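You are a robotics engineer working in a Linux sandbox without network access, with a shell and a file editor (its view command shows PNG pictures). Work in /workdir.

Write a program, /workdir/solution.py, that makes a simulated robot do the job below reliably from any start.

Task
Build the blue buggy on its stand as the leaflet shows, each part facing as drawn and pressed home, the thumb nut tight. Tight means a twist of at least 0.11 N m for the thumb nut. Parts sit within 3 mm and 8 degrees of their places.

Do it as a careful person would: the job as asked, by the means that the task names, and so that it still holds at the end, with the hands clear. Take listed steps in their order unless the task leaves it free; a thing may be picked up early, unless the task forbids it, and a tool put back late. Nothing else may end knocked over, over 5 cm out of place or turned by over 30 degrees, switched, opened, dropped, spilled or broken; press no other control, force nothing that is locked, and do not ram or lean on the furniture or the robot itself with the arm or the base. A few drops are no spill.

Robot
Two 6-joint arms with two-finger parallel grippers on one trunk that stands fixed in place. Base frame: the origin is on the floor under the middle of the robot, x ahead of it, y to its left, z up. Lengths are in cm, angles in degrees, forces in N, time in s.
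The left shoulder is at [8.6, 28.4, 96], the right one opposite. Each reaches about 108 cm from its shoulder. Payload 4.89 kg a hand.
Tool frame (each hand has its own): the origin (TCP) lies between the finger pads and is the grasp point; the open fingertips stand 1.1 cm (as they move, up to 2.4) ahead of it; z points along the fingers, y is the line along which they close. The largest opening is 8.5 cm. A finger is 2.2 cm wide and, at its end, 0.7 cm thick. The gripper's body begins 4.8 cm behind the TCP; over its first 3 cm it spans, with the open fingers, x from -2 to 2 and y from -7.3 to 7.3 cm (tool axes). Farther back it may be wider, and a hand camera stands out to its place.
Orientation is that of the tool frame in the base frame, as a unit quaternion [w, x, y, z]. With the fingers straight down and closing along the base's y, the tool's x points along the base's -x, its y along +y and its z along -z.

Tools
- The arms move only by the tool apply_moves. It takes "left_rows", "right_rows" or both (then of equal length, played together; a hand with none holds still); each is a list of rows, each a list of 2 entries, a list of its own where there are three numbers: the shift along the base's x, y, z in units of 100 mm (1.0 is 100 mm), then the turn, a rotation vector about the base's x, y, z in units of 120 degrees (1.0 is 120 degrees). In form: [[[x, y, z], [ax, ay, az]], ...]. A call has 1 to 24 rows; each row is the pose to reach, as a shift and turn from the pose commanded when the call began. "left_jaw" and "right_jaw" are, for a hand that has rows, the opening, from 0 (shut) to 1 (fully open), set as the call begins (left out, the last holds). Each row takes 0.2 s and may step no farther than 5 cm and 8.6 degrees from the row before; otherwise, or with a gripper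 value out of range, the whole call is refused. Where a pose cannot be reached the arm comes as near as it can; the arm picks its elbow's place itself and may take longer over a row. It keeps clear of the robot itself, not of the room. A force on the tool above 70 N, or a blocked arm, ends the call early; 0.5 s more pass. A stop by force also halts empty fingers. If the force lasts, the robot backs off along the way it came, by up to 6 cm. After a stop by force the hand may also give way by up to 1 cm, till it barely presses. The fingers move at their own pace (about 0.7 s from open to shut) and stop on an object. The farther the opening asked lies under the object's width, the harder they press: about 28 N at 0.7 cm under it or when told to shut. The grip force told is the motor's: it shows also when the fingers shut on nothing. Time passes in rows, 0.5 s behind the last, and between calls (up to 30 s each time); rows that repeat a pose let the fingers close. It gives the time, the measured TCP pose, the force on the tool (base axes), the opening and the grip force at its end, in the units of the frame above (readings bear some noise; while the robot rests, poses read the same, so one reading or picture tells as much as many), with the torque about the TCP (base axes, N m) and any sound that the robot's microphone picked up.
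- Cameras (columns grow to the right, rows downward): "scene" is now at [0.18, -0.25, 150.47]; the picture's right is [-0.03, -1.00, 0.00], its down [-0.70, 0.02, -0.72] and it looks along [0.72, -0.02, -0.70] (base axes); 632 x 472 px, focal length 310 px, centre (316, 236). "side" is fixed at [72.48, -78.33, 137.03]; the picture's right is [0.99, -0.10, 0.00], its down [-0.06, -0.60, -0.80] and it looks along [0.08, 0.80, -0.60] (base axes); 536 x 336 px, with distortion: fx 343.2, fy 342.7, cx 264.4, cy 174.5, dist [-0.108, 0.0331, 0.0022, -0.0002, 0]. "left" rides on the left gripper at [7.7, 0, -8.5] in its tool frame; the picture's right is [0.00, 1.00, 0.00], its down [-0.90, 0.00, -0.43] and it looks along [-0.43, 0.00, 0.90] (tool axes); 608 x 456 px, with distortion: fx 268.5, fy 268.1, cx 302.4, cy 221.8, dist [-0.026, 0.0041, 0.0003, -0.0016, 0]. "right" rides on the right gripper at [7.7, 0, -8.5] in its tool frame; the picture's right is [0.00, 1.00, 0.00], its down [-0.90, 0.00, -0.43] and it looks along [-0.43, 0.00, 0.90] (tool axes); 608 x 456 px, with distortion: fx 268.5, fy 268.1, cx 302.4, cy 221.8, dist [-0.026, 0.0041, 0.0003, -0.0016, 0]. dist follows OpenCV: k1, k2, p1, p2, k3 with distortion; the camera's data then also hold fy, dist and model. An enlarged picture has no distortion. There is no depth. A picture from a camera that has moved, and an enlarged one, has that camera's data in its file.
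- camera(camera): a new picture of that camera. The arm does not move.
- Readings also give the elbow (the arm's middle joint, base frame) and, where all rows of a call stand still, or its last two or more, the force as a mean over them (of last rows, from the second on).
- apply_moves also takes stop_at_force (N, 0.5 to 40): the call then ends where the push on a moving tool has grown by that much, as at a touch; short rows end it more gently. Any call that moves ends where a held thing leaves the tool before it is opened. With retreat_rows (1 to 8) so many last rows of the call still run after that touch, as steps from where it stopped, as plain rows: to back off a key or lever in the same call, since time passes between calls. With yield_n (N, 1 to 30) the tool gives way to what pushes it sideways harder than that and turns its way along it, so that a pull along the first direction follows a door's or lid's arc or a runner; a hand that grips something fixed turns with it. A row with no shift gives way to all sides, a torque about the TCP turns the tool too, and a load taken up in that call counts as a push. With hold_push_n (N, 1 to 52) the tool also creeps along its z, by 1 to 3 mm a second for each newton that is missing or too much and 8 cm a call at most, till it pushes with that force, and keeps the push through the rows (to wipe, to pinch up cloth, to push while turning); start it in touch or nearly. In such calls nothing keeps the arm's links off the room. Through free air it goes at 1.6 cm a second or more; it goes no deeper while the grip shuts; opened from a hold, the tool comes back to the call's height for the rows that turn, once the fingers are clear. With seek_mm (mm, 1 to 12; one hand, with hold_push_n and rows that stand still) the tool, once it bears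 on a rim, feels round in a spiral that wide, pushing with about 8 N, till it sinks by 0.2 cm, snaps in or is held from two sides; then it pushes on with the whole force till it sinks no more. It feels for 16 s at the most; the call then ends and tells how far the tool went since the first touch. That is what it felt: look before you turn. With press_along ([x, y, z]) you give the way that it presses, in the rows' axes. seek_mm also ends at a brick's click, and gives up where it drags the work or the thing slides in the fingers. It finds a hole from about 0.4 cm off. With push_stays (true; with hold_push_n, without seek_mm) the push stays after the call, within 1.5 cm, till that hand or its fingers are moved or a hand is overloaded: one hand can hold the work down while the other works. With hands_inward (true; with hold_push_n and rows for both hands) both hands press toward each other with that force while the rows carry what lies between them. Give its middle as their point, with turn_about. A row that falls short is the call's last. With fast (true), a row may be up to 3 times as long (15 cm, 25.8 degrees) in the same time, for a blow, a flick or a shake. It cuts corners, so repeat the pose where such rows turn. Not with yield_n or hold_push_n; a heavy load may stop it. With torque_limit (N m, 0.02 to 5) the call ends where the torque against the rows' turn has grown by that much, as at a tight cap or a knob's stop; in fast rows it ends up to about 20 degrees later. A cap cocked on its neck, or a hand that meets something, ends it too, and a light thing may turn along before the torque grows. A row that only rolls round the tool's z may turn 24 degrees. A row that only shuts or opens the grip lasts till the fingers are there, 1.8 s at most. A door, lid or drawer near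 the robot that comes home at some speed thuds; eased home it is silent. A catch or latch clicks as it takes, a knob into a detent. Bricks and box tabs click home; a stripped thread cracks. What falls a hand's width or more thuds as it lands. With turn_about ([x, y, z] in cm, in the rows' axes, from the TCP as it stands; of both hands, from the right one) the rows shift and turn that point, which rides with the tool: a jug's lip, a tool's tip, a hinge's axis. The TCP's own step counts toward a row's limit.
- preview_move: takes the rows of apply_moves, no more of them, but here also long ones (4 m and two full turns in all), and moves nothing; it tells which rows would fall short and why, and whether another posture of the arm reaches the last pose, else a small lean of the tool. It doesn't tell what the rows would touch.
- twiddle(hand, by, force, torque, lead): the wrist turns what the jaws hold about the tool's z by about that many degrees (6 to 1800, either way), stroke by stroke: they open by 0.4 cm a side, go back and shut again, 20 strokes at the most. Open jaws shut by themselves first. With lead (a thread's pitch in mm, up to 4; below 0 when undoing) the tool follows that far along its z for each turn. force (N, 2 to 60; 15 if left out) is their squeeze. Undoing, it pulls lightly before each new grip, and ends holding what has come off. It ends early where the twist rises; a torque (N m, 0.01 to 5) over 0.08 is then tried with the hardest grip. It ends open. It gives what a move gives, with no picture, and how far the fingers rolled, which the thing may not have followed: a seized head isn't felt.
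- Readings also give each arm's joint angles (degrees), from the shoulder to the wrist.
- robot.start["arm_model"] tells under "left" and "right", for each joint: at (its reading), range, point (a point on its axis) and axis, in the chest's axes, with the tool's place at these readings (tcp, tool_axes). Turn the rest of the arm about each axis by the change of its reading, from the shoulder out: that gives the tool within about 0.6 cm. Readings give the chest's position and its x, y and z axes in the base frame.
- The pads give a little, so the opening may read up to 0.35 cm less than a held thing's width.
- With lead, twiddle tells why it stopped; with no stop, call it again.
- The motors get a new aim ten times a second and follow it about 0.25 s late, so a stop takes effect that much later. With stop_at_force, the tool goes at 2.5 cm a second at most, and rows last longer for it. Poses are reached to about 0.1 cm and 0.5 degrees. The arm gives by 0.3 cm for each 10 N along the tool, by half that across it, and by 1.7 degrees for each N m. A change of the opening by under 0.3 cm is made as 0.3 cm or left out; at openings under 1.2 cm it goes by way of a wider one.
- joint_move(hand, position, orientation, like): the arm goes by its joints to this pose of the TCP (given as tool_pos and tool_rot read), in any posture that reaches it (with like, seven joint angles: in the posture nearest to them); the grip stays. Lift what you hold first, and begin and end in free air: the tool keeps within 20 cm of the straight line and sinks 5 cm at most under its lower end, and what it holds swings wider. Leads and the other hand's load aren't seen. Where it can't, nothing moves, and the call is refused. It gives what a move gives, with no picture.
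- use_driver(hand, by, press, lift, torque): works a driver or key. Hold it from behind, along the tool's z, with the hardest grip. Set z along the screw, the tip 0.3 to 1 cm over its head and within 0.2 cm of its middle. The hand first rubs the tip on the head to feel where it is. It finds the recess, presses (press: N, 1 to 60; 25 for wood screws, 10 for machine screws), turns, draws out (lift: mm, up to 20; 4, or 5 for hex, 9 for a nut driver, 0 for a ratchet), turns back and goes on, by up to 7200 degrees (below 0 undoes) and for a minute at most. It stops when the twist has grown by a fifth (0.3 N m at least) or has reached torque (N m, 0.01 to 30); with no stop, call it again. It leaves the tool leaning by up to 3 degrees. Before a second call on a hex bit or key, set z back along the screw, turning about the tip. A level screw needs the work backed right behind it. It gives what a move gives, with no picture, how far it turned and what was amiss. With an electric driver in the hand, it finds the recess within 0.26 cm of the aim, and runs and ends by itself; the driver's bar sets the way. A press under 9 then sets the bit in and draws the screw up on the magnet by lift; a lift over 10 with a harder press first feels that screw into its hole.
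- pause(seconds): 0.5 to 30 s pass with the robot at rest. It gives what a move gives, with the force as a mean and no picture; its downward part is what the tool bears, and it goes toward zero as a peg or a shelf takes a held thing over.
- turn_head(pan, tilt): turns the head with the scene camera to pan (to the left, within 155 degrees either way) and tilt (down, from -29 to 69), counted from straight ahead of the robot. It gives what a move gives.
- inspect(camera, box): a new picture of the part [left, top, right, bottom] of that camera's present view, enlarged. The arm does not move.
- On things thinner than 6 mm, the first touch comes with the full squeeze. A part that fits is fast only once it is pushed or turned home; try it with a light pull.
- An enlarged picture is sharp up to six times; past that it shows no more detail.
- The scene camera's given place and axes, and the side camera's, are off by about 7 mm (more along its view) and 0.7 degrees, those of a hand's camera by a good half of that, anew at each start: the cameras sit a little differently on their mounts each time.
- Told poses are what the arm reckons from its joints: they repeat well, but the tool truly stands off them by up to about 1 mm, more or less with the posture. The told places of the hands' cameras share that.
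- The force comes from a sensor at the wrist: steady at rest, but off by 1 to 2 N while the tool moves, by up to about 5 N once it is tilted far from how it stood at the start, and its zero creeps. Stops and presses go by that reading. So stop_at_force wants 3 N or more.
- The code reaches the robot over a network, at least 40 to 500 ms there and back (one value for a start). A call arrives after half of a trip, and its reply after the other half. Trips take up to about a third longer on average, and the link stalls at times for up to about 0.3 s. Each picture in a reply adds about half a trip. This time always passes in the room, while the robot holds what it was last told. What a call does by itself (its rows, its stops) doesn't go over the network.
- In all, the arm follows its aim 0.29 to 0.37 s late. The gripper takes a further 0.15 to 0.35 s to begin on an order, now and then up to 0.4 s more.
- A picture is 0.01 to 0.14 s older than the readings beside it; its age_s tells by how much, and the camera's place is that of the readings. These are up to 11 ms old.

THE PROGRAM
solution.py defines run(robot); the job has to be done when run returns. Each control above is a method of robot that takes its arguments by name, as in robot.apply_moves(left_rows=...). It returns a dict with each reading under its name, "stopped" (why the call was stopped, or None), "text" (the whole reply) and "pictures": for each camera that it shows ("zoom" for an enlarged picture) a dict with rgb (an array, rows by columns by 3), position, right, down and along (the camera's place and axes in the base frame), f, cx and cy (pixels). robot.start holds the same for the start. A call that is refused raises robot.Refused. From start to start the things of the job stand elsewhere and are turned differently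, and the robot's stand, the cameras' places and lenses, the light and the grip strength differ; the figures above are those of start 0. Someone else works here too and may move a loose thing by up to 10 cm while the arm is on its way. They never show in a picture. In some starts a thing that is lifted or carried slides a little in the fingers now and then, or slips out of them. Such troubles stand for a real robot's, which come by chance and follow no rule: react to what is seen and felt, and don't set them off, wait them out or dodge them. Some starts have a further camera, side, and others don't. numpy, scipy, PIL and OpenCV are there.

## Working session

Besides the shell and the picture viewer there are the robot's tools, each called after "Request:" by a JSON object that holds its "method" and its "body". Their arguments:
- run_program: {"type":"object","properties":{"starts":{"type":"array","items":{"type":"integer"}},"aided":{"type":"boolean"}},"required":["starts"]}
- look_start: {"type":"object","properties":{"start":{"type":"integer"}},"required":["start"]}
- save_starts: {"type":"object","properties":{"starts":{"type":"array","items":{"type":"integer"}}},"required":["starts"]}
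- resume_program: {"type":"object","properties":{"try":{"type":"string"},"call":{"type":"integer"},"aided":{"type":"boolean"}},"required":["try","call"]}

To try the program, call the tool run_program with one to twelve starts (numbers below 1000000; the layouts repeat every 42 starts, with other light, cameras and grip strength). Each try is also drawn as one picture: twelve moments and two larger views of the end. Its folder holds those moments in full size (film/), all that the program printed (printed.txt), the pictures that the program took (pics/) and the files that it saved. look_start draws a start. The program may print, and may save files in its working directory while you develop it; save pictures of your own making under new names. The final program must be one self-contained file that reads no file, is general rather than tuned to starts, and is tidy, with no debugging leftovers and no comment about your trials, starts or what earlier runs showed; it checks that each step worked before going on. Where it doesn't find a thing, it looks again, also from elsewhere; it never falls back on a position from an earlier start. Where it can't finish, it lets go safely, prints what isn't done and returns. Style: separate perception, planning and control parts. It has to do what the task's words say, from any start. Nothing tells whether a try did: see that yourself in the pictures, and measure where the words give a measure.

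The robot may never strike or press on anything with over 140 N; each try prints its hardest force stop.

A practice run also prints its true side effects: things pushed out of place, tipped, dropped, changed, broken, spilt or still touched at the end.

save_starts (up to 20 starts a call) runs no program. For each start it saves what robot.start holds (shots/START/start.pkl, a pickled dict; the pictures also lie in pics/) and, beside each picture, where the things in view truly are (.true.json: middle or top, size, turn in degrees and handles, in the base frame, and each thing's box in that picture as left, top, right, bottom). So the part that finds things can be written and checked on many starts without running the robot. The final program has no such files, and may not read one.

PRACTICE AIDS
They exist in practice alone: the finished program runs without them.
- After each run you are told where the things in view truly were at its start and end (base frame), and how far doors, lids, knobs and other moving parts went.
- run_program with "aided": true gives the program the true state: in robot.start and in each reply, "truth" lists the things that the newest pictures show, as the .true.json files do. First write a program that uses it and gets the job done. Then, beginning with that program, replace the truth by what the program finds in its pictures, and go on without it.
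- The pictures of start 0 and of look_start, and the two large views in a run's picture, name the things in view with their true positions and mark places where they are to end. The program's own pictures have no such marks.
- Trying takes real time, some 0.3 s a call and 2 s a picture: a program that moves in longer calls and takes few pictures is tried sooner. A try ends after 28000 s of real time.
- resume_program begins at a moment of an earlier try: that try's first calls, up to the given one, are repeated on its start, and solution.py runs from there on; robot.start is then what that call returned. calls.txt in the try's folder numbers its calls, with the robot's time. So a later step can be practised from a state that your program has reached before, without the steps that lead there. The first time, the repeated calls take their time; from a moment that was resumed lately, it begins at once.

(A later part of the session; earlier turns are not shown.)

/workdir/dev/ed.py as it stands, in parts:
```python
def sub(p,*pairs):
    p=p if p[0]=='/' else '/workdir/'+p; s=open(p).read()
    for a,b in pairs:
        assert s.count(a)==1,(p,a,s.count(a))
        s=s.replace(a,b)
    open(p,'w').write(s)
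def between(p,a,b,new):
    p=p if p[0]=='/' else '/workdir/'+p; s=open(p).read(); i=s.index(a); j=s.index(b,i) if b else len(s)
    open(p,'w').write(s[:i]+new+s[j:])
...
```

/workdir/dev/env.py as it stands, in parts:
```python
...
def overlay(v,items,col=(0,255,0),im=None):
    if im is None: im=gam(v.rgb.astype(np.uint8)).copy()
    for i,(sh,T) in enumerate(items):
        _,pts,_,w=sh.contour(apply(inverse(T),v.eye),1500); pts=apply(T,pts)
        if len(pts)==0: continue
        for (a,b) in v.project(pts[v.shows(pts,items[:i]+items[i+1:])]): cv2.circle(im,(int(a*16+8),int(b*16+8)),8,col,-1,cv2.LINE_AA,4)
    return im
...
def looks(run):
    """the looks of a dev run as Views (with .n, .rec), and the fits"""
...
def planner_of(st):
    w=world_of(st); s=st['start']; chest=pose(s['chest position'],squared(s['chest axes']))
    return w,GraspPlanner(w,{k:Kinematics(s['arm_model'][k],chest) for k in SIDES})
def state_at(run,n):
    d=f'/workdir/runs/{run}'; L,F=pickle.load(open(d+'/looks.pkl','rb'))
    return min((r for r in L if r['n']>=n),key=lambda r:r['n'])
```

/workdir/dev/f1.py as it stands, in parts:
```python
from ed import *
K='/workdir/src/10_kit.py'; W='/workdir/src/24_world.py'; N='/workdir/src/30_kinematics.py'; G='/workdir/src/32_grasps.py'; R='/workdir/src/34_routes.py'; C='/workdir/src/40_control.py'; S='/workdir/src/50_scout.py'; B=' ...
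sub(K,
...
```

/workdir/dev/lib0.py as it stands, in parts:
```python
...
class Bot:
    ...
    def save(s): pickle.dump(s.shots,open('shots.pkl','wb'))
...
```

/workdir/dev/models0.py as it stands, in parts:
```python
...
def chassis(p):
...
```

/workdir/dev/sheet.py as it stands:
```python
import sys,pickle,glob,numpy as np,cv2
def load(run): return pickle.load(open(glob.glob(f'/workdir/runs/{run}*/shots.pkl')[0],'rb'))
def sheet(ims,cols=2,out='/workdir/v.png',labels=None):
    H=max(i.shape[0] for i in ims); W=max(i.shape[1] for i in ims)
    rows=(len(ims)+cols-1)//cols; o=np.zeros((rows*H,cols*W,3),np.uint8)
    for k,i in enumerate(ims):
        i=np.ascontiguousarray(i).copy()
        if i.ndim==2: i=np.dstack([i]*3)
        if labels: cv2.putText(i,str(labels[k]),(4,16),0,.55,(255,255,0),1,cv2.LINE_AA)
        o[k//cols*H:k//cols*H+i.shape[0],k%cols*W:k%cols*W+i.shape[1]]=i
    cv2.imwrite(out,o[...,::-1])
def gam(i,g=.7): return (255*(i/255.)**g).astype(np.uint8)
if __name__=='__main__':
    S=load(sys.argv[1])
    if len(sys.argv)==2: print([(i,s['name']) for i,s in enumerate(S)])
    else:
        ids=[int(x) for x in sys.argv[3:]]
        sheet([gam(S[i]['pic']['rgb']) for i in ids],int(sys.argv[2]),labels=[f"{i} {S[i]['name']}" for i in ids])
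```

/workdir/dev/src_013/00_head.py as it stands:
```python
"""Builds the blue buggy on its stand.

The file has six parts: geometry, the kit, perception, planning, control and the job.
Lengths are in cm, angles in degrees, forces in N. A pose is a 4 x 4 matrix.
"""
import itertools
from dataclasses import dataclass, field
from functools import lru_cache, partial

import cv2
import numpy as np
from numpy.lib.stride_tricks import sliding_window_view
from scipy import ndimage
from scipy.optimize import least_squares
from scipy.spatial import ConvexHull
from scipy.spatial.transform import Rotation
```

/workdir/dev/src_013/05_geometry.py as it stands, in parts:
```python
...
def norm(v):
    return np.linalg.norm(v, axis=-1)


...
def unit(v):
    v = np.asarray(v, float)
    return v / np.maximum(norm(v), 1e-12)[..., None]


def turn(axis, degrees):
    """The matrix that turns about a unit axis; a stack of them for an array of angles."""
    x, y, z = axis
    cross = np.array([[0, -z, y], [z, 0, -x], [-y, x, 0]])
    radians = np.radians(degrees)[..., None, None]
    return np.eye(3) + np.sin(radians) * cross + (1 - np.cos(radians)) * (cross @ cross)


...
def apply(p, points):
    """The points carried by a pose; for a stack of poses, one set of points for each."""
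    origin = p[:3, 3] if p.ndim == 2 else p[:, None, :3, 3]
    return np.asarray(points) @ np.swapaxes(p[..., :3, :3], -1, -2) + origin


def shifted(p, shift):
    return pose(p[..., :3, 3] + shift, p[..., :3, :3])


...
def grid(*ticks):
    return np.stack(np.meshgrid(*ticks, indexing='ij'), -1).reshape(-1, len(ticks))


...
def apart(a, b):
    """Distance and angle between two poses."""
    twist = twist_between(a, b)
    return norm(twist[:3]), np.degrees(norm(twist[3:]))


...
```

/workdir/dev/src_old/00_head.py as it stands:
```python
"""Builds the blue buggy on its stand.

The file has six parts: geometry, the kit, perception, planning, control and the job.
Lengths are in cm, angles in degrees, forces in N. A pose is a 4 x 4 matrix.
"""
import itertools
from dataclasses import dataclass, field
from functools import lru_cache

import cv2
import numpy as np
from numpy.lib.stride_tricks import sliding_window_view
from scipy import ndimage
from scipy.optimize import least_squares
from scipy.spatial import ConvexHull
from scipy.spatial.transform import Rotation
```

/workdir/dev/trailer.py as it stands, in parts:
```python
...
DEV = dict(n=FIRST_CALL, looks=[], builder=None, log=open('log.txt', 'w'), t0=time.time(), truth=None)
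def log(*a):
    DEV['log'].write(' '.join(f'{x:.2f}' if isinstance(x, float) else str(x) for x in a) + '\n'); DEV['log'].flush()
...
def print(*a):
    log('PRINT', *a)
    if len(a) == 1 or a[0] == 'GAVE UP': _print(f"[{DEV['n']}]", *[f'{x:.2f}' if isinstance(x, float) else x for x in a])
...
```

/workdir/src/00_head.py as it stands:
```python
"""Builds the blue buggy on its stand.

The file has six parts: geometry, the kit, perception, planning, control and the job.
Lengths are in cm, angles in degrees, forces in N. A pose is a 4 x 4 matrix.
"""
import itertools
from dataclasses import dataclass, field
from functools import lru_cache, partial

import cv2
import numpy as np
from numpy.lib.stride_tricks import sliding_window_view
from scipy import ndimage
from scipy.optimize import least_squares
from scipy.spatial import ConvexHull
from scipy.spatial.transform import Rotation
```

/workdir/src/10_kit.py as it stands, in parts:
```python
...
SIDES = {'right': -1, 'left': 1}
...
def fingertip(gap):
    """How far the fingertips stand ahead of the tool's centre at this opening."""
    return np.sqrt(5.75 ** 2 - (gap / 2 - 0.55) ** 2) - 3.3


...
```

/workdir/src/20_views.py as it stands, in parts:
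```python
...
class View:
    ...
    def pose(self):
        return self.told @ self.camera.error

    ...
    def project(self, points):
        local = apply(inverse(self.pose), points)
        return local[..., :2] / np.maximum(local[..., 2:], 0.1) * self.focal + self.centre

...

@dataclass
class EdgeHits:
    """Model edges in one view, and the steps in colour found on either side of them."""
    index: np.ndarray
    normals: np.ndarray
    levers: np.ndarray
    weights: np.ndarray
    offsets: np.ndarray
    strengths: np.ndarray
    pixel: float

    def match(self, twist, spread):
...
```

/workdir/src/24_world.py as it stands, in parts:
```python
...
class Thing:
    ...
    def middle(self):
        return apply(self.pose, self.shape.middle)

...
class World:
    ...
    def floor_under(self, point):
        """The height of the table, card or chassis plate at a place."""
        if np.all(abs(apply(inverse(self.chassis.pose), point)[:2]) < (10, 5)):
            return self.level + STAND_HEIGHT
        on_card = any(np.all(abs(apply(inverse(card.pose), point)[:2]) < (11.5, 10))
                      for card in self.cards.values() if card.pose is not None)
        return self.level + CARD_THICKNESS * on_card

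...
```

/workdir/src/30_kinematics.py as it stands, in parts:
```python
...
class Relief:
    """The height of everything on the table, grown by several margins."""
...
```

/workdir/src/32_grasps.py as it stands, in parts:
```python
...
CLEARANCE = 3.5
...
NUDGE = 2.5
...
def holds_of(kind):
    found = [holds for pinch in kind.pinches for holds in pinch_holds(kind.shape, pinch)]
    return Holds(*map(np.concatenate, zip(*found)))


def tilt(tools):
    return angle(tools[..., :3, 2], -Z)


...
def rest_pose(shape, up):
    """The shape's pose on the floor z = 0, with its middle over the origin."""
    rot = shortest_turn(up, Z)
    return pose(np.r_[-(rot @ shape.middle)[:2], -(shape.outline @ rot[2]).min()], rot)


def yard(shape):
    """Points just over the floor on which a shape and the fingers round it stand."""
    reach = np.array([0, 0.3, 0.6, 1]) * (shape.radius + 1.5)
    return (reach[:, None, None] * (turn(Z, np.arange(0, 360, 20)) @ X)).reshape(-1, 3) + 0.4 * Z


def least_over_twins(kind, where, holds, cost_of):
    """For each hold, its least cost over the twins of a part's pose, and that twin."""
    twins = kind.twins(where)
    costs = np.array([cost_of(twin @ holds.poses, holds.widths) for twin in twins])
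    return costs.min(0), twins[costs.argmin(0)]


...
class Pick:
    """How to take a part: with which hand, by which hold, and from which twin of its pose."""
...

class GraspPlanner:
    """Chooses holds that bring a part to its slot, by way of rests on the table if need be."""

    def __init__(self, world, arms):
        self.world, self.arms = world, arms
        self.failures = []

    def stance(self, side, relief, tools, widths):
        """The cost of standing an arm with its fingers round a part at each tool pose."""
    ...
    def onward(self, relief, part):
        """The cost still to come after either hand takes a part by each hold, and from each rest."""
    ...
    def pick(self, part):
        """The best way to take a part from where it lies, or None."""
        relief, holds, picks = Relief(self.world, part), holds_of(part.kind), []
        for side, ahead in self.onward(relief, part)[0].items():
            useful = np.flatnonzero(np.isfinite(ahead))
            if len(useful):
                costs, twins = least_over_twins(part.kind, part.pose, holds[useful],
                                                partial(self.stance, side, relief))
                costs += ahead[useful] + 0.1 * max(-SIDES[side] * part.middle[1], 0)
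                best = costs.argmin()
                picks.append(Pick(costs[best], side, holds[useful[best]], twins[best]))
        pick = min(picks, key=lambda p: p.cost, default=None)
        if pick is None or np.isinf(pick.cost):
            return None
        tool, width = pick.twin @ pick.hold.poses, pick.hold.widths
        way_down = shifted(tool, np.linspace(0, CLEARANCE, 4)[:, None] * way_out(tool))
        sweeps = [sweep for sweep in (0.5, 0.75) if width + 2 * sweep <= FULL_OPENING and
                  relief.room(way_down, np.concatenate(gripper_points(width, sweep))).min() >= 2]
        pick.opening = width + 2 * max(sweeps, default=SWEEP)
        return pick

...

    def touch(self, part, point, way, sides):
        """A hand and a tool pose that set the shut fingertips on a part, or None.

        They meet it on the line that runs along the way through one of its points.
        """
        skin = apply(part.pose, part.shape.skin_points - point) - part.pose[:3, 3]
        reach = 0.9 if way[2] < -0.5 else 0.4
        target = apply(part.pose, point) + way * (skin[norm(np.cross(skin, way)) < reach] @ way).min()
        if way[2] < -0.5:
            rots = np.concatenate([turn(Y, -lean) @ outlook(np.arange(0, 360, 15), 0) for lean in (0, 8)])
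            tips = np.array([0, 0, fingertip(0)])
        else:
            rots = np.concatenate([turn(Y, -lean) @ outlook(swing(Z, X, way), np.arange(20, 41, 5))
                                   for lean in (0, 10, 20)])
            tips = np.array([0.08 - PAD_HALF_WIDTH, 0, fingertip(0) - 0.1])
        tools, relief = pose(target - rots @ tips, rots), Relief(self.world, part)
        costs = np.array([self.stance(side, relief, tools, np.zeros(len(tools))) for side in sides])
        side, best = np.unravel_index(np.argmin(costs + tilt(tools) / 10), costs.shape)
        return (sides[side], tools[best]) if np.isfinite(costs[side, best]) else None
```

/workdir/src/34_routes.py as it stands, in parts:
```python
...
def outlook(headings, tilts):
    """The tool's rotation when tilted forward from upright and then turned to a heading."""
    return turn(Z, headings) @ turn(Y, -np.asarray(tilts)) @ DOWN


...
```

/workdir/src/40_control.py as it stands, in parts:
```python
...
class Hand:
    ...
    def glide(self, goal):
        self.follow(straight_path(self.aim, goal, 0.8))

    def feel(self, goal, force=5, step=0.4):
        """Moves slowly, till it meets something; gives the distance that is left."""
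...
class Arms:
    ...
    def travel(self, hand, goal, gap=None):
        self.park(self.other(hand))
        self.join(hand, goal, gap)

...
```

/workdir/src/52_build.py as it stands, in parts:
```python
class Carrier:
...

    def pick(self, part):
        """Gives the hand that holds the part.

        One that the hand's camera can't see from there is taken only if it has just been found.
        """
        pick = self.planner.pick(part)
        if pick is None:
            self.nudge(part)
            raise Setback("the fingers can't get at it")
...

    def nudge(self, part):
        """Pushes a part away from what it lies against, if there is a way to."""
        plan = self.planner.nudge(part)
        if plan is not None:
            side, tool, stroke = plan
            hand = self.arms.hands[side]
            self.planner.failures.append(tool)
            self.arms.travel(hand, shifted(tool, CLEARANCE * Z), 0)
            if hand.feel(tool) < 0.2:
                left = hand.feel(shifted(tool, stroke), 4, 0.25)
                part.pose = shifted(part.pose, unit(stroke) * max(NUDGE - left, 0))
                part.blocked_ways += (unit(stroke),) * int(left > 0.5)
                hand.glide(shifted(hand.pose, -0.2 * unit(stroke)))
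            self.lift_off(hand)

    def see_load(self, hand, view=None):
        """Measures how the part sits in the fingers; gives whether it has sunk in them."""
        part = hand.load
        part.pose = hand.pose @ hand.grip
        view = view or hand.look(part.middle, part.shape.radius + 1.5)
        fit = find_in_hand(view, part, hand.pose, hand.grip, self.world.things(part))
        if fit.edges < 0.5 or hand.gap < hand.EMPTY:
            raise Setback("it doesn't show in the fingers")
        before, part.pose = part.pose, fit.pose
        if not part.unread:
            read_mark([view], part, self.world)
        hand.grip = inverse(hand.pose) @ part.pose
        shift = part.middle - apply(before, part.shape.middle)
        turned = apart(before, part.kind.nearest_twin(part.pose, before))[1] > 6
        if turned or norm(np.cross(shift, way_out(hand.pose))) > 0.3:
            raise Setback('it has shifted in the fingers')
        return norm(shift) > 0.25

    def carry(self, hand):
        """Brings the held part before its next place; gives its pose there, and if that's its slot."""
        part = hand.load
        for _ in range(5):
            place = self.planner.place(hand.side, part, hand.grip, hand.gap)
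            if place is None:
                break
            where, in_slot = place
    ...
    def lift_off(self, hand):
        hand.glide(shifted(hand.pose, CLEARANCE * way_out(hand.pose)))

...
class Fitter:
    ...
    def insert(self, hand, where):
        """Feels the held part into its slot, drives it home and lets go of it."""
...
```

```bash
cd /workdir/dev; cat > r13.py <<'E'
from env import *
st=state_at('020_start22',566)['state']; w,pl=planner_of(st)
for p in w.parts: print(p.slot.name,p.fitted,end='; ')
print(w.chassis.pose[:3,3],w.cards['left'].pose[:3,3])
t0=time.time()
for idx,rests in ((12,[Y]),(9,[X]),(10,[X]),(7,[Z]),(3,[Z])):
    p=w.parts[idx]; keep=[(q.pose,q.fitted) for q in w.parts]
    for q in w.parts[idx:]: q.pose=None; q.fitted=False
    for x,y in ((97,20),(100,35),(100,-20),(97,-5),(100,-38)):
        if idx!=12 and y>0: continue
        out=[]
        for h in range(0,360,30):
            p.pose=pose(np.array([x,y,w.level]),turn(Z,h))@rest_pose(p.shape,unit((0,-.98,.19)) if idx==12 else rests[0])
            k=pl.pick(p); out.append('  --' if k is None else f'{k.cost:4.0f}')
        print(p.slot.name,x,y,*out,f'{time.time()-t0:.0f}s',flush=True)
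    for q,(a,b) in zip(w.parts,keep): q.pose,q.fitted=a,b
E
timeout 560 python3 r13.py
```

```text
right motor True; left motor True; motor clamp True; thumb nut True; right wheel True; left wheel True; controller True; driver shield True; battery pack True; receiver True; distance sensor False; right lamp True; left lamp False; [83.26 -5.09 78.64] [84.   14.87 73.93]
left lamp 97 20   23   22   22   28   22   23   36   34   28   27   28   35 8s
left lamp 100 35   --   28   14   12   12   14   --   28   27   27   27   28 16s
left lamp 100 -20   --   --   24   12   12   12   --   --   28   28   28   28 24s
left lamp 97 -5   --   --   --   33   --   --   --   --   --   32   --   -- 32s
left lamp 100 -38   --   12   12   12   12   12   --   28   27   27   27   28 40s
receiver 100 -20   59   59   59   56   56   56   46   46   46   56   56   56 44s
receiver 97 -5   68   --   --   79   --   --   62   --   --   79   --   -- 47s
receiver 100 -38   58   56   56   56   46   46   46   46   46   56   56   56 51s
distance sensor 100 -20   24   24   24   30   30   24   24   24   24   30   30   24 62s
distance sensor 97 -5   33   --   --   36   --   --   30   --   --   36   --   -- 72s
distance sensor 100 -38   24   24   14   30   24   24   24   24   24   30   24   24 84s
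driver shield 100 -20    3    3    5    4    4    6    5    4    6    5    5    6 91s
driver shield 97 -5    9   --   --   12   --   --   16   --   --    8   13   -- 98s
driver shield 100 -38    3    3    3    3    3    3    3    2    4    4    4    3 105s
thumb nut 100 -20   12   12   12   12   12   12   12   12   12   12   12   12 192s
thumb nut 97 -5   15   15   15   15   15   15   15   15   15   15   15   15 266s
thumb nut 100 -38   12   12   12   12   12   12   12   12   12   12   12   12 356s
```

```bash
cd /workdir; python3 - <<'E'
import sys; sys.path.insert(0,'dev')
from ed import *
sub('src/00_head.py',('''from dataclasses import''','''from contextlib import suppress
from dataclasses import'''))
between(G,'''    def pick(self, part):''','''        tool, width = pick.twin @ pick.hold.poses''','''    def _cheapest_pick(self, relief, part, where, ahead):
        """The best way to take a part at this pose, given the costs that lie ahead; or None."""
        holds, picks = holds_of(part.kind), []
        for side, rest_of_way in ahead.items():
            useful = np.flatnonzero(np.isfinite(rest_of_way))
            if len(useful):
                costs, twins = least_over_twins(part.kind, where, holds[useful],
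                                                partial(self.stance, side, relief))
                costs += rest_of_way[useful] + 0.1 * max(-SIDES[side] * where[1, 3], 0)
                best = costs.argmin()
                picks.append(Pick(costs[best], side, holds[useful[best]], twins[best]))
        return min((p for p in picks if np.isfinite(p.cost)), key=lambda p: p.cost, default=None)

    def pick(self, part):
        """The best way to take a part from where it lies, or None."""
        relief = Relief(self.world, part)
        pick = self._cheapest_pick(relief, part, part.pose, self.onward(relief, part)[0])
        if pick is None:
            return None
''')
between(G,'''    def nudge(self, part):''','''    def touch(self''','''    def nudge(self, part):
        """The best push that gets a part into a place or posture where it can be taken; or None."""
        relief, with_part = Relief(self.world, part), Relief(self.world)
        ahead, best = self.onward(relief, part)[0], None
        pushes = [self._push(side, relief, with_part, part, turn(Z, heading), end)
                  for heading in range(0, 360, 20) for end in (-1, 0, 1) for side in self.arms]
        for push in sorted((p for p in pushes if np.isfinite(p.cost)), key=lambda p: p.cost)[:40]:
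            if best and push.cost >= best.cost:
                break
            for where in push.outcomes:
                if self._cheapest_pick(relief, part, where, ahead):
                    break
                push.cost += 15 / len(push.outcomes)
            best = push if not best or push.cost < best.cost else best
        return best

    def _push(self, side, relief, with_part, part, frame, end):
        """The best push along a frame's x, at a part's middle, or at an end so as to turn it."""
        body, way = apply(part.pose, part.shape.skin_points[:300]), frame @ X
        foot = np.r_[part.middle[:2], body[:, 2].min()]
        body[:, 2] = np.fmax(body[:, 2], foot[2] + 0.5)
        local = (body - foot) @ frame
        rots = frame @ outlook(*grid(np.arange(0, 360, 90), (-20, 0, 20)).T)
        offsets = grid([-2.1], np.arange(-3, 4) * (0.1 if end else 0.4), (0.3, 0.6, 0.9))
        tips = foot + (offsets + (local[:, 0].min(), end * (end * local[:, 1]).max(), 0)) @ frame.T
        tools = pose(tips[:, None], rots).reshape(-1, 4, 4) @ pose(-fingertip(0) * Z)
        shut, stroke = np.zeros(len(tools)), way * (NUDGE + 1)
        costs = self.stance(side, with_part, tools, shut) + \\
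            3 * abs(offsets[:, 1:]).sum(1).repeat(len(rots)) + 3 * abs(end)
        for share in (0.33, 0.67, 1):
            costs += self.stance(side, relief, shifted(tools, share * stroke), shut) / 3
        sunk = relief.sunk(body + np.linspace(0, NUDGE, 7)[:, None, None] * way, 2)
        drop = foot[2] - self.world.floor_under(foot + stroke)
        costs += 300 * (sunk.max() - sunk[0]) + 12 * np.clip(drop, 0, 1) + \\
            20 * relief.sunk(foot + NUDGE * way + yard(part.shape)) + \\
            10 * sum(way @ blocked > 0.8 for blocked in part.blocked_ways)
        if end:
            turned = pose(foot + 0.4 * NUDGE * way, turn(Z, -45 * end)) @ pose(-foot)
            outcomes = [turned @ part.pose]
        else:
            outcomes = [shifted(part.pose, times * NUDGE * way) for times in (1, 2, 3)]
        return Push(costs.min(), side, tools[costs.argmin()], stroke, outcomes)

''')
sub(G,('''class GraspPlanner:''','''@dataclass
class Push:
    """A stroke of the shut fingers, and the poses that a part may get from one or more such."""
    cost: float
    side: str
    tool: np.ndarray
    stroke: np.ndarray
    outcomes: list


class GraspPlanner:'''))
between(B,'''        plan = self.planner.nudge(part)''','''    def see_load''','''        push = self.planner.nudge(part)
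        if push is not None:
            hand, way = self.arms.hands[push.side], unit(push.stroke)
            self.planner.failures.append(push.tool)
            self.arms.travel(hand, shifted(push.tool, CLEARANCE * Z), 0)
            if hand.feel(push.tool) < 0.2:
                left = hand.feel(shifted(push.tool, push.stroke), 4, 0.25)
                part.pose = shifted(part.pose, (push.outcomes[0] - part.pose)[:3, 3] *
                                    max(1 - left / NUDGE, 0))
                part.blocked_ways += (way,) * int(left > 0.5)
                hand.glide(shifted(hand.pose, -0.2 * way))
            self.lift_off(hand)

''')
sub(B,('''"""Pushes a part away from what it lies against, if there is a way to."""''','''"""Pushes a part to where the fingers can get at it, if there is a way to."""'''))
E
cat dev/ed.py; grep -n "PICK .* None" -B1 runs/020_start{15,19,24}/log.txt | cut -c1-150; grep -n "PICK .* None" -A2 runs/020_start{15,19,24}/log.txt | grep -o "^runs[^ ]*#[0-9]*"
```

```text
def sub(p,*pairs):
    p=p if p[0]=='/' else '/workdir/'+p; s=open(p).read()
    for a,b in pairs:
        assert s.count(a)==1,(p,a,s.count(a))
        s=s.replace(a,b)
    open(p,'w').write(s)
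def between(p,a,b,new):
    p=p if p[0]=='/' else '/workdir/'+p; s=open(p).read(); i=s.index(a); j=s.index(b,i) if b else len(s)
    open(p,'w').write(s[:i]+new+s[j:])
K,V,F,W,N,G,R,C,S,B=(f'src/{n}.py' for n in '10_kit 20_views 22_search 24_world 30_kinematics 32_grasps 34_routes 40_control 50_scout 52_build'.split()); GEO='src/05_geometry.py'
runs/020_start15/log.txt-775-===== install right lamp from call 520 real 2181
runs/020_start15/log.txt:776:   PICK right lamp None
--
runs/020_start19/log.txt-726-===== install right lamp from call 484 real 2184
runs/020_start19/log.txt:727:   PICK right lamp None
--
runs/020_start24/log.txt-871-===== install left lamp from call 587 real 2465
runs/020_start24/log.txt:872:   PICK left lamp None
--
runs/020_start24/log.txt-889-   FIT find_near lamp [598, 601] e0.77 p0.58 n530 [69.35  9.66 74.56] up [-0.01 -0.98  0.2 ] [ 0.   -0.36 -0.02 -0.38  0.
runs/020_start24/log.txt:890:   PICK left lamp None
runs/020_start15/log.txt-777-#521
runs/020_start15/log.txt-778-#522
runs/020_start19/log.txt-728-#485
runs/020_start19/log.txt-729-#486
runs/020_start24/log.txt-873-#588
runs/020_start24/log.txt-874-#589
runs/020_start24/log.txt-891-#602
runs/020_start24/log.txt-892-#603
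```

```bash
cd /workdir/dev; cat > r12.py <<'E'
from env import *
ims=[]
for run,idx,n in (('020_start22',12,573),('020_start22',12,583),('019_start11',12,558),('020_start15',11,None),('020_start19',11,None),('020_start24',12,598)):
    V,F=looks(run); L=open(f'/workdir/runs/{run}/log.txt').read()
    if n is None:
        import re; m=int(re.search(r'install right lamp from call (\d+)',L)[1]); n=[ns for ns,s,l,T in F if s=='lamp' and l=='find_near' and ns[0]>m][0][0]; st=state_at(run,m-1)['state']; w,pl=planner_of(st); p=w.parts[idx]
    else:
        st=state_at(run,n)['state']; w,pl=planner_of(st); p=w.parts[idx]; p.pose=[T for ns,s,l,T in F if n in ns and l=='find_near'][0]
    v=V[n]; t0=time.time(); k=pl.pick(p); t1=time.time()
    push=pl.nudge(p); im=overlay(v,[(p.shape,p.pose)]); im=overlay(v,[(p.shape,push.outcomes[0])],(255,0,255),im)
    tip=apply(push.tool,fingertip(0)*Z); a,b=v.project(np.array([tip,tip+push.stroke])).astype(int); cv2.arrowedLine(im,tuple(a),tuple(b),(255,0,0),2); ims.append(cv2.resize(im,(456,342)))
    print(run,n,k and k.cost,'push',push.stroke,f'cost {push.cost:.1f} tilt {tilt(push.tool):.0f}',len(push.outcomes),f'{t1-t0:.1f}s {time.time()-t1:.1f}s',flush=True)
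Image.fromarray(np.vstack([np.hstack(ims[i:i+3]) for i in (0,3)])).save('/workdir/v.png')
E
python3 r12.py
```

```text
020_start22 573 None push [ 0.61 -3.45  0.  ] cost 8.6 tilt 20 1 0.9s 2.6s
020_start22 583 None push [ 0.61 -3.45  0.  ] cost 8.6 tilt 20 1 0.6s 2.7s
019_start11 558 None push [1.75 3.03 0.  ] cost 5.0 tilt 0 3 0.4s 6.8s
020_start15 529 None push [-3.5  0.   0. ] cost 7.1 tilt 0 3 0.4s 8.3s
020_start19 493 None push [3.5 0.  0. ] cost 15.4 tilt 0 1 0.4s 5.6s
020_start24 598 None push [-3.5  0.   0. ] cost 3.8 tilt 0 3 0.5s 7.7s
```

View /workdir/v.png

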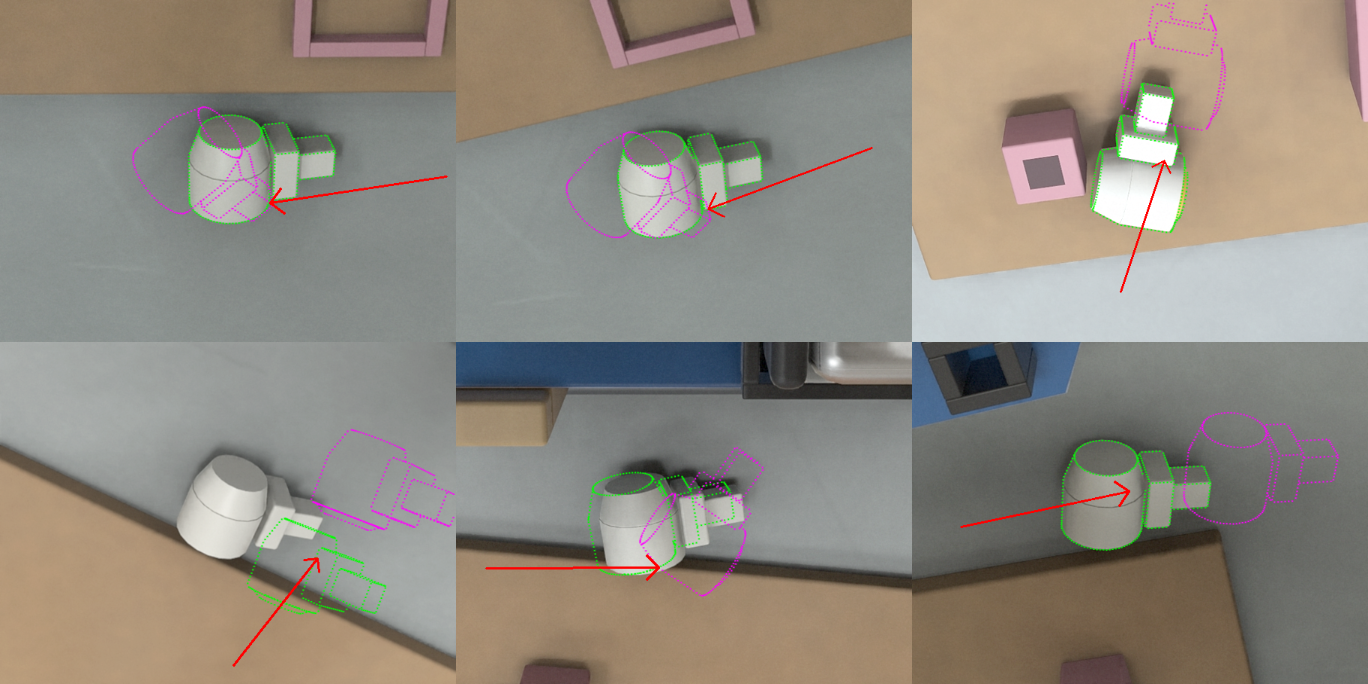

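```bash
cd /workdir; python3 - <<'E'
import sys; sys.path.insert(0,'dev')
from ed import *
between(G,'''    def _push(self''','''    def touch(self''','''    def _push(self, side, relief, with_part, part, frame, end):
        """The best push along a frame's x, at a part's middle, or at an end so as to turn it."""
        body, way = apply(part.pose, part.shape.skin_points[:300]), frame @ X
        foot = np.r_[part.middle[:2], body[:, 2].min()]
        body[:, 2] = np.fmax(body[:, 2], foot[2] + 0.5)
        local = (body - foot) @ frame
        lever = end * (end * local[:, 1]).max()
        rots = frame @ outlook(*grid(np.arange(0, 360, 90), (-20, 0, 20)).T)
        offsets = grid([-2.1], np.arange(-3, 4) * (0.1 if end else 0.4), (0.3, 0.6, 0.9))
        tips = foot + (offsets + (local[:, 0].min(), lever, 0)) @ frame.T
        tools = pose(tips[:, None], rots).reshape(-1, 4, 4) @ pose(-fingertip(0) * Z)
        shut, stroke = np.zeros(len(tools)), way * (NUDGE + 1)
        costs = self.stance(side, with_part, tools, shut) + \\
            3 * abs(offsets[:, 1:]).sum(1).repeat(len(rots))
        for share in (0.33, 0.67, 1):
            costs += self.stance(side, relief, shifted(tools, share * stroke), shut) / 3
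        leverage, shares = lever / norm(local[:, :2]).max(), np.linspace(0, 1, 7)
        shift = NUDGE * way * (1 - 0.7 * abs(leverage))
        moves = pose(foot + shares[:, None] * shift, turn(Z, -50 * leverage * shares)) @ pose(-foot)
        sunk = relief.sunk(apply(moves, body), 2)
        drop = foot[2] - self.world.floor_under(foot + shift + way)
        costs += 300 * (sunk.max() - sunk[0]) + 12 * np.clip(drop, 0, 1) + \\
            20 * relief.sunk(foot + shift + yard(part.shape)) + \\
            10 * sum(way @ blocked > 0.8 for blocked in part.blocked_ways) + \\
            abs(end) * (15 - 12 * abs(leverage))
        outcomes = [shifted(moves[-1] @ part.pose, more * shift) for more in range(1 if end else 3)]
        return Push(costs.min(), side, tools[costs.argmin()], stroke, outcomes)

''')
E
cd dev; python3 r12.py
```

```text
020_start22 573 None push [0.61 3.45 0.  ] cost 13.1 tilt 20 3 0.8s 2.4s
020_start22 583 None push [0.61 3.45 0.  ] cost 13.7 tilt 20 1 0.6s 2.5s
019_start11 558 None push [1.75 3.03 0.  ] cost 5.0 tilt 0 3 0.4s 6.2s
020_start15 529 None push [-3.5  0.   0. ] cost 7.1 tilt 0 3 0.4s 7.4s
020_start19 493 None push [0.61 3.45 0.  ] cost 16.5 tilt 0 1 0.4s 5.1s
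020_start24 598 None push [-3.5  0.   0. ] cost 3.8 tilt 0 3 0.4s 7.0s
```

View /workdir/v.png

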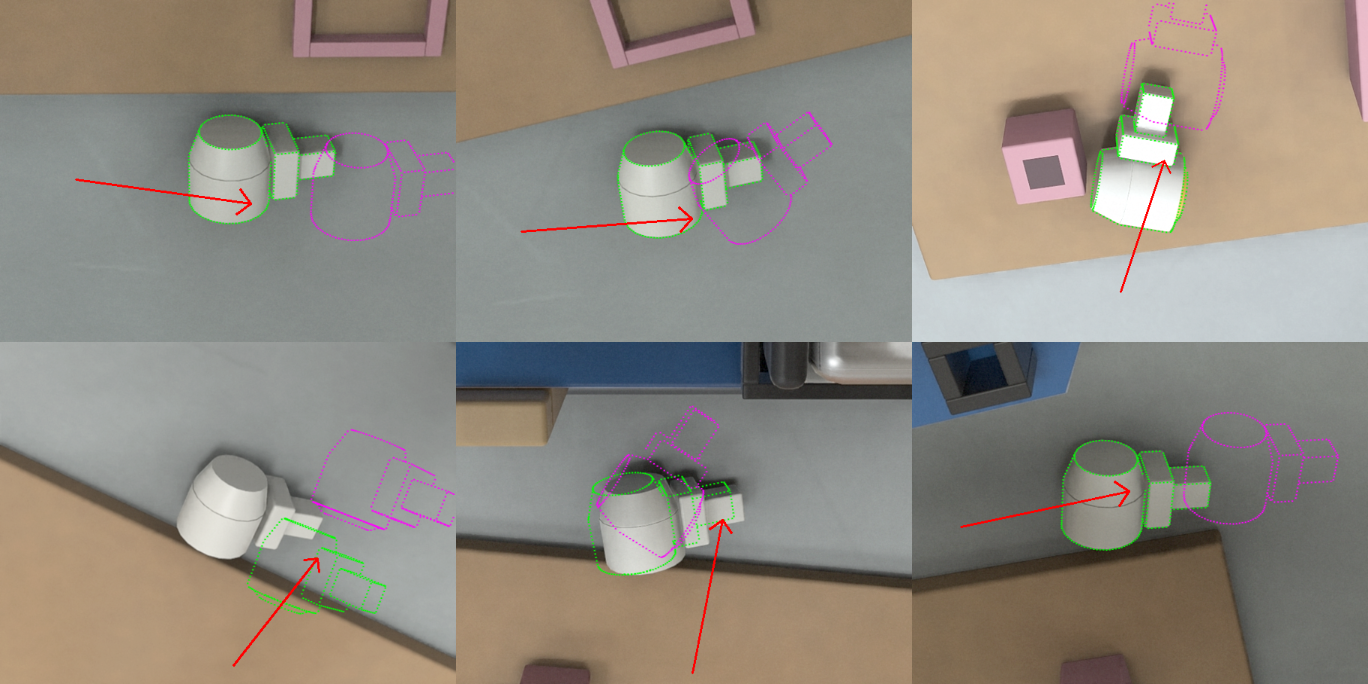

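```bash
cd /workdir; sed -i 's/rots = frame @ outlook(\*grid(np.arange(0, 360, 90), (-20, 0, 20)).T)/rots = frame @ outlook(*grid(np.arange(0, 360, 90), (-35, -20, 0, 20, 35)).T)/' src/32_grasps.py; cd dev; cat > r14.py <<'E'
from env import *
run,idx,n='020_start22',12,573
V,F=looks(run); st=state_at(run,n)['state']; w,pl=planner_of(st); p=w.parts[idx]; p.pose=[T for ns,s,l,T in F if n in ns and l=='find_near'][0]
relief, with_part = Relief(w, p), Relief(w); ahead=pl.onward(relief,p)[0]
P=[(h,e,pl._push('left',relief,with_part,p,turn(Z,h),e)) for h in range(0,360,20) for e in (-1,0,1)]
for h,e,q in sorted(P,key=lambda x:x[2].cost)[:22]:
    print(h,e,f'{q.cost:.1f} tilt {tilt(q.tool):.0f}',[ (k:=pl._cheapest_pick(relief,p,o,ahead)) and round(k.cost) for o in q.outcomes], round(apart(q.outcomes[0],p.pose)[1]))
E
python3 r14.py
```

```text
280 0 8.0 tilt 20 [None, None, None] 0
80 0 8.1 tilt 20 [None, 46, None] 0
80 -1 13.4 tilt 20 [29] 34
280 1 15.3 tilt 20 [None] 26
100 -1 16.5 tilt 20 [None] 26
260 0 32.2 tilt 20 [None, None, None] 0
100 0 32.3 tilt 20 [None, None, 33] 0
260 1 42.5 tilt 20 [36] 34
240 1 67.3 tilt 20 [35] 42
220 1 74.7 tilt 20 [35] 49
120 -1 78.8 tilt 20 [None] 29
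160 -1 81.5 tilt 20 [None] 47
200 1 82.9 tilt 20 [None] 50
140 -1 91.2 tilt 20 [None] 40
240 0 139.4 tilt 20 [None, None, None] 0
120 0 140.2 tilt 20 [None, None, 44] 0
220 0 221.7 tilt 20 [None, None, None] 0
140 0 234.4 tilt 20 [None, None, 36] 0
160 0 273.2 tilt 20 [None, None, 35] 0
0 -1 inf tilt 35 [28] 46
0 0 inf tilt 35 [None, None, None] 0
0 1 inf tilt 35 [16] 48
```

```bash
cd /workdir; cat src/34_routes.py src/40_control.py; sed -n 80,200p dev/trailer.py
```

```text
ROW_STEP, ROW_TURN = 4.0, 7.5


def straight_path(start, goal, step=ROW_STEP):
    """Poses from start (left out) to goal, no more than a step and a row's turn apart."""
    distance, degrees = apart(start, goal)
    count = int(np.ceil(max(distance / step, degrees / ROW_TURN) - 0.002))
    return [twisted(start, twist_between(start, goal) * (k + 1) / count) for k in range(count)]


def crossings(arm, start, goal):
    """Paths that turn the tool as the joints like to: along a straight line, and along an arc."""
    ends = arm.solve(np.array([start, goal]))
    if not np.isnan(ends).any():
        count = int(max(abs(ends[1] - ends[0]).sum(), apart(start, goal)[0])) + 2
        arc = arm.forward(np.linspace(*ends, count))[0]
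        yield pose(np.linspace(start[:3, 3], goal[:3, 3], count), arc[:, :3, :3])
        yield arc


def thinned(arm, path):
    """As few of a fine path's poses as keep the steps within a row's limits."""
    joints, kept = arm.solve(path), [0]
    for k in range(2, len(path)):
        distance, degrees = apart(path[kept[-1]], path[k])
        if distance > ROW_STEP or degrees > ROW_TURN or abs(joints[k] - joints[kept[-1]]).max() > 10:
            kept.append(k - 1)
    return [*path[kept[1:]], path[-1]]


def lifts(arm, relief, tool, points, heights, drift):
    """The tool's pose lifted to each height, or as near to it as the arm goes.

    On its way up it drifts toward the shoulder by some share.
    """
    inward = unit((arm.points[0] - tool[:3, 3]) * (1, 1, 0))
    poses = shifted(tool, np.fmax(heights - tool[2, 3], 0)[:, None] * (Z + drift * inward))
    joints, room = arm.solve(poses), relief.room(poses, points)
    free = np.logical_and.accumulate(room >= min(room[0], 3))
    able = free & (joints[:, 2] > 10) & relief.admits(arm, joints)
    return poses[np.maximum.accumulate(able * np.arange(len(poses)))]


def plan_route(arm, relief, start, goal, points):
    """A lift, a crossing and a descent that carry the points over everything; or None."""
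    heights = min(start[2, 3], goal[2, 3]) + np.arange(0, 32, 1.0)
    for drifts in itertools.product((0, 0.5), repeat=2):
        for up, over in zip(*(lifts(arm, relief, end, points, heights, drift)
                              for end, drift in zip((start, goal), drifts))):
            for path in crossings(arm, up, over):
                joints = arm.solve(path)
                if not np.isnan(joints).any() and abs(np.diff(joints, axis=0)).max() < 8 and \
                        relief.admits(arm, joints).all() and relief.room(path, points, 4).all():
                    return straight_path(start, up), thinned(arm, path), straight_path(over, goal, 1)
    return None


def sighting_poses(mount, target, distance, rots):
    """The tool's poses, at these rotations, with the camera aimed at the target from a distance."""
    return pose(target - rots @ (mount[:3, 2] * distance + mount[:3, 3]), rots)


def outlook(headings, tilts):
    """The tool's rotation when tilted forward from upright and then turned to a heading."""
    return turn(Z, headings) @ turn(Y, -np.asarray(tilts)) @ DOWN


class Lookouts:
    """The poses from which one hand's camera can see a thing, and how good they are."""

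    def __init__(self, arm, mount, relief, thing, others, distance):
        rots = outlook(*grid(np.arange(-180, 180, 15), (-4, 10, 24)).T)
        tools = np.concatenate([sighting_poses(mount, thing.middle, distance + more, rots)
                                for more in (0, 5)])
        joints = arm.solve(tools)
        costs = arm.strain(joints) + np.repeat([0, 0.7], len(rots)) + abs(tilt(tools) - 10) / 40
        clear = relief.room(shifted(tools, -2 * Z), all_gripper_points(FULL_OPENING), 4) == 5
        able = np.isfinite(costs) & clear & relief.admits(arm, joints)
        self.arm, self.tools, self.joints, self.costs = arm, tools[able], joints[able], costs[able]
        self.target, self.eyes = thing.middle, (self.tools @ mount)[:, :3, 3]
        if thing.unread:
            mark = thing.kind.mark
            self.costs += np.min([self._hiding(apply(where, mark.spots), others) + 20 * np.fmax(
                0.5 - unit(self.eyes - self.target) @ where[:3, :3] @ mark.facing, 0)
                for where in thing.half_turns], axis=0)
        else:
            body = 0.9 * thing.shape.skin_points[:24] + 0.1 * thing.shape.middle
            self.costs += self._hiding(apply(thing.pose, body), others)

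    def _hiding(self, points, others):
        return np.array([8 * (1 - in_sight(points, eye, others).mean()) for eye in self.eyes])

    def best(self, here, earlier_eyes):
        """A pose near the present one, with a line of sight unlike the earlier ones."""
        sights = unit(self.eyes - self.target)
        costs = self.costs + np.nan_to_num(abs(self.joints - self.arm.solve(here[None])).sum(1)) / 200
        for eye in earlier_eyes:
            costs += 8 * np.fmax(1 - angle(sights, eye - self.target) / 50, 0)
        return self.tools[costs.argmin()]


# ======================================================================================
# Control
# ======================================================================================

class Setback(Exception):
    """A step didn't go as planned."""


class Lost(Setback):
    """A search found nothing."""


class Link:
    """The robot's controls, its newest readings, and how many snaps it has heard."""

    def __init__(self, robot):
        self.robot, self.readings, self.snaps = robot, dict(robot.start), 0

    def call(self, control, **arguments):
        try:
            reply = getattr(self.robot, control)(**arguments)
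        except self.robot.Refused as refusal:
            raise Setback(f'{control} was refused: {refusal}') from refusal
        self.readings.update(reply)
        self.snaps += any(sound in str(reply.get('heard')) for sound in ('snap', 'click'))
        return reply

    def enlarge(self, name, box):
        return self.call('inspect', camera=name, box=box)['pictures']['zoom']


class Head:
    """The scene camera."""

    def __init__(self, link):
        self.link, self.camera = link, Camera(link.readings['pictures']['scene'])
        self.told = None

    def face(self, pan, tilt):
        """Turns the head and takes in all that it sees."""
        self.link.call('turn_head', pan=pan, tilt=tilt)
        view = View(self.link.call('camera', camera='scene')['pictures']['scene'], self.camera)
        self.told = view.told
        return view

    def look(self, point, half):
        box = self.camera.box_around(self.told, point, half)
        return View(self.link.enlarge('scene', box), self.camera)


class Hand:
    """One arm with its gripper and camera.

    Its pose is where the tool is measured to be; its aim is where it was last told to be.
    """

    GIVE, EMPTY = 0.045, 0.5

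    def __init__(self, link, side):
        start = link.readings
        chest = pose(start['chest position'], squared(start['chest axes']))
        self.link, self.side = link, side
        self.arm = Kinematics(start['arm_model'][side], chest)
        self.camera = Camera(start['pictures'][side])
        self.pose = self.aim = self._told_pose()
        self.mount = inverse(self.pose) @ told_pose(start['pictures'][side])
        self.parking = pose((52, 47 * SIDES[side], 106), DOWN)
        self.load = self.grip = None

    def _told_pose(self):
        w, *vector = self.link.readings[f'{self.side}_tool_rot']
        return pose(self.link.readings[f'{self.side}_tool_pos'],
                    Rotation.from_quat([*vector, w]).as_matrix())

    @property
    def gap(self):
        return float(np.clip(self.link.readings[f'{self.side}_finger_gap'], 0, FULL_OPENING))

    @property
    def force(self):
        return np.array(self.link.readings[f'{self.side}_ft_force'])

    def short_of(self, goal, way):
        return (goal - self.pose)[:3, 3] @ way

    def rows(self, poses):
        twists = [twist_between(self.aim, p) for p in poses]
        return {f'{self.side}_rows': [[list(t[:3] / 10), list(np.degrees(t[3:]) / 120)]
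                                      for t in twists]}

    def arrive(self, path, stopped):
        """Takes in the readings after a move; a stop leaves the aim at the tool, or beside it."""
        self.pose = self._told_pose()
        if not stopped:
            self.aim = path[-1]
        elif "row's line" in stopped:
            way = unit((path[-1] - path[0])[:3, 3])
            self.aim = shifted(path[-1], -way * self.short_of(path[-1], way))
        else:
            self.aim = self.pose

    def _play(self, poses, gap=None, **options):
        if gap is not None:
            options[f'{self.side}_jaw'] = float(min(gap / FULL_OPENING, 1))
        reply = self.link.call('apply_moves', **self.rows(poses), **options)
        self.arrive([self.aim, *poses], reply['stopped'])
        if gap is None:
            self.check_load()
        return reply

    def check_load(self):
        if self.load and self.gap < self.EMPTY:
            raise Setback('it has slipped out of the fingers')

    def follow(self, path, gap=None, **options):
        """Moves through free air."""
        while path:
            near = list(itertools.takewhile(lambda p: apart(self.aim, p)[1] < 90, path[:24]))
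            reply = self._play(near, gap, **options)
            distance, degrees = apart(self.pose, near[-1])
            miss = twist_between(self.aim, self.pose)
            self.aim = twisted(self.aim, miss * (0.8 if distance > 0.2 or degrees > 1 else 0.3))
            if reply['stopped'] or distance > 0.8 or degrees > 4:
                raise Setback(f'the {self.side} arm fell short ({reply["stopped"]})')
            path, gap = path[len(near):], None

    def glide(self, goal):
        self.follow(straight_path(self.aim, goal, 0.8))

    def feel(self, goal, force=5, step=0.4):
        """Moves slowly, till it meets something; gives the distance that is left."""
        path = straight_path(self.aim, goal, step)
        while path:
            if self._play(path[:24], stop_at_force=force)['stopped']:
                break
            path = path[24:]
        return apart(self.pose, goal)[0]

    def push(self, way, distance, force):
        """Moves straight on from where the tool stands, till it's held up by the force."""
        self.feel(shifted(pose(self.pose[:3, 3], self.aim[:3, :3]), distance * way), force, 0.12)

    def set_gap(self, gap):
        self._play([self.aim], gap)

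    def seek(self, way, width):
        """Feels round for an opening, in a spiral some mm wide, with a light push."""
        before = self.force
        reply = self._play([self.aim] * 2, hold_push_n=8, press_along=list(way), seek_mm=width)
        if not reply['stopped']:
            self.aim = shifted(self.pose, self.GIVE * (before - self.force))

    def screw(self, degrees, pitch, torque):
        """Turns what the fingers stand round; gives whether the twist rose to the torque."""
        reply = self.link.call('twiddle', hand=self.side, by=degrees, force=20, torque=torque,
                               lead=pitch)
        self.pose = self.aim = self._told_pose()
        return 'torque asked' in str(reply['stopped'])

    def look(self, point, half):
        box = self.camera.box_around(self.pose @ self.mount, point, half)
        view = View(self.link.enlarge(self.side, box), self.camera)
        self.pose = view.told @ inverse(self.mount)
        view.blockers.append((gripper_shape(round(self.gap, 1)), self.pose))
        return view

    def outline(self, gap):
        """Points on the hand, at its present opening and at another, and on its load."""
        points = [all_gripper_points(self.gap), all_gripper_points(self.gap if gap is None else gap)]
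        if self.load:
            points.append(apply(self.grip, self.load.shape.skin_points[:300]))
        return np.concatenate(points)


class Arms:
    """Moves the two hands about, one at a time, with the other one parked."""

    def __init__(self, link, world):
        self.link, self.world = link, world
        self.hands = {side: Hand(link, side) for side in SIDES}

    def park(self, hand):
        if apart(hand.pose, hand.parking)[0] < 1:
            return
        if self.world.edge is None:
            hand.follow(thinned(hand.arm, next(crossings(hand.arm, hand.aim, hand.parking))))
        else:
            self.join(hand, hand.parking, None if hand.load else FULL_OPENING)

    def park_both(self):
        for hand in self.hands.values():
            self.park(hand)

    def press(self, pushes, force):
        """Drives hands on, each along a way and by some play, till the force is reached; eases off."""
        paths = {}
        for hand, way, play in pushes:
            start = pose(hand.pose[:3, 3], hand.aim[:3, :3])
            reach = play + 0.3 + 1.3 * hand.GIVE * force
            paths[hand] = [shifted(start, way * gone) for gone in np.linspace(0, reach, 24)]
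        if not self._play_together(paths, stop_at_force=force):
            self._play_together({hand: [hand.pose] for hand in paths})
        for hand in paths:
            hand.check_load()

    def _play_together(self, paths, **options):
        for hand, path in paths.items():
            options.update(hand.rows(path))
        stopped = self.link.call('apply_moves', **options)['stopped']
        for hand, path in paths.items():
            hand.arrive(path, stopped)
        return stopped

    def other(self, hand):
        return next(other for other in self.hands.values() if other is not hand)

    def travel(self, hand, goal, gap=None):
        self.park(self.other(hand))
        self.join(hand, goal, gap)

    def join(self, hand, goal, gap=None):
        """Moves a hand on its own side of the buggy, leaving the other one where it is."""
        legs = plan_route(hand.arm, Relief(self.world, hand.load), hand.aim, goal, hand.outline(gap))
        if legs is None:
            raise Setback(f'the {hand.side} arm has no way to go')
        lift, crossing, descent = legs
        hand.follow(lift)
        hand.follow(crossing, gap)
        if gap is not None and abs(hand.gap - gap) > 0.35:
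            hand.set_gap(gap)
        hand.follow(descent, stop_at_force=10)
_locate = Scout.locate
def locate(self, part, *a):
    log('== locate', part.slot.name); return _locate(self, part, *a)
Scout.locate = locate
_install = Builder.install
def install(self, part):
    if part.fitted: return
    pickle.dump(snapshot(), open(f"state_{DEV['n']}.pkl", 'wb'))
    if STOP_AT and part.slot.name == STOP_AT: raise Setback('dev stop')
    log('===== install', part.slot.name, 'from call', DEV['n'], 'real', int(time.time() - DEV['t0']))
    try: _install(self, part)
    except Setback as e:
        print('GAVE UP', e)
        if self.world.chassis.doubtful: raise
Builder.install = install
_init = Builder.__init__
def init(self, robot):
    state = STATE and pickle.loads(zlib.decompress(base64.b64decode(STATE)))
    if state:
        class Resumed:
            start = {**state['start'], **{k: v for k, v in robot.start.items() if k != 'pictures'}}
            def __getattr__(s, n): return getattr(robot, n)
        for p in Resumed.start['pictures'].values(): p['rgb'] = np.zeros(p['shape'])
        _init(self, Resumed()); w = self.world
        w.chassis.pose, w.stand.pose, w.level, w.edge, w.bare_places = (state[k] for k in ('chassis', 'stand', 'level', 'edge', 'bare'))
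        for s, c in w.cards.items(): c.pose = state['cards'][s]
        for p, v in zip(w.parts, state['parts']): p.pose, p.fitted, p.doubtful = v
        h = self.scout.head; h.told, h.camera.error, h.camera.white = state['head']
        for s, h in self.arms.hands.items(): h.camera.error, h.camera.white, h.mount = state['hands'][s]
        self.scout.survey = lambda: None
    else: _init(self, robot)
    st = state['start'] if state else robot.start
    DEV['start'] = {**{k: st[k] for k in ('arm_model', 'chest position', 'chest axes')},
                    'pictures': {n: {**{k: v for k, v in p.items() if k != 'rgb'}, 'shape': p['rgb'].shape} for n, p in st['pictures'].items()}}
    DEV['builder'] = self
Builder.__init__ = init
_run = run
def run(robot):
    try: (EXPERIMENT or _run)(robot)
    except Exception: print(traceback.format_exc()[-900:])
    pickle.dump((DEV['looks'], FITS), open('looks.pkl', 'wb'))
    _print('calls', DEV['n'], 'pictures', len(DEV['looks']), 'real', int(time.time() - DEV['t0']))
```

```bash
cd /workdir; cat dev/build.py; python3 - <<'E'
import re
p='/workdir/src/52_build.py'; s=open(p).read()
s=re.sub(r"(?m)^(\s+print\((?:part\.)?slot\.name, '.*\))$",r"\1  #DEV",s); open(p,'w').write(s); print(s.count('#DEV'))
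E
```

```text
"""build.py [final] [state=path] [stop=name] [exp=file]"""
import sys,glob,base64,zlib
a=dict((x.split('=',1)+[''])[:2] for x in sys.argv[1:])
s=''.join(open(f).read() for f in sorted(glob.glob('/workdir/src/*.py')))
if 'final' not in a:
    st=base64.b64encode(zlib.compress(open(a['state'],'rb').read())).decode() if 'state' in a else None
    n=int(a['state'].split('_')[-1][:-4]) if st else 0
    s+=f'\nSTATE = {st!r}\nFIRST_CALL = {n}\nSTOP_AT = {a.get("stop")!r}\nEXPERIMENT = None\n'
    if 'exp' in a: s+=open(a['exp']).read()
    s+=open('/workdir/dev/trailer.py').read()
compile(s,'solution.py','exec'); open('/workdir/solution.py','w').write(s); print(len(s.split('\n')),'lines')
4
```

```bash
cd /workdir; sed -i "s|^if 'final' not in a:|if 'final' in a: s=''.join(l for l in s.splitlines(True) if '#DEV' not in l)\nelse:|" dev/build.py; python3 dev/build.py
```

```text
2912 lines
```

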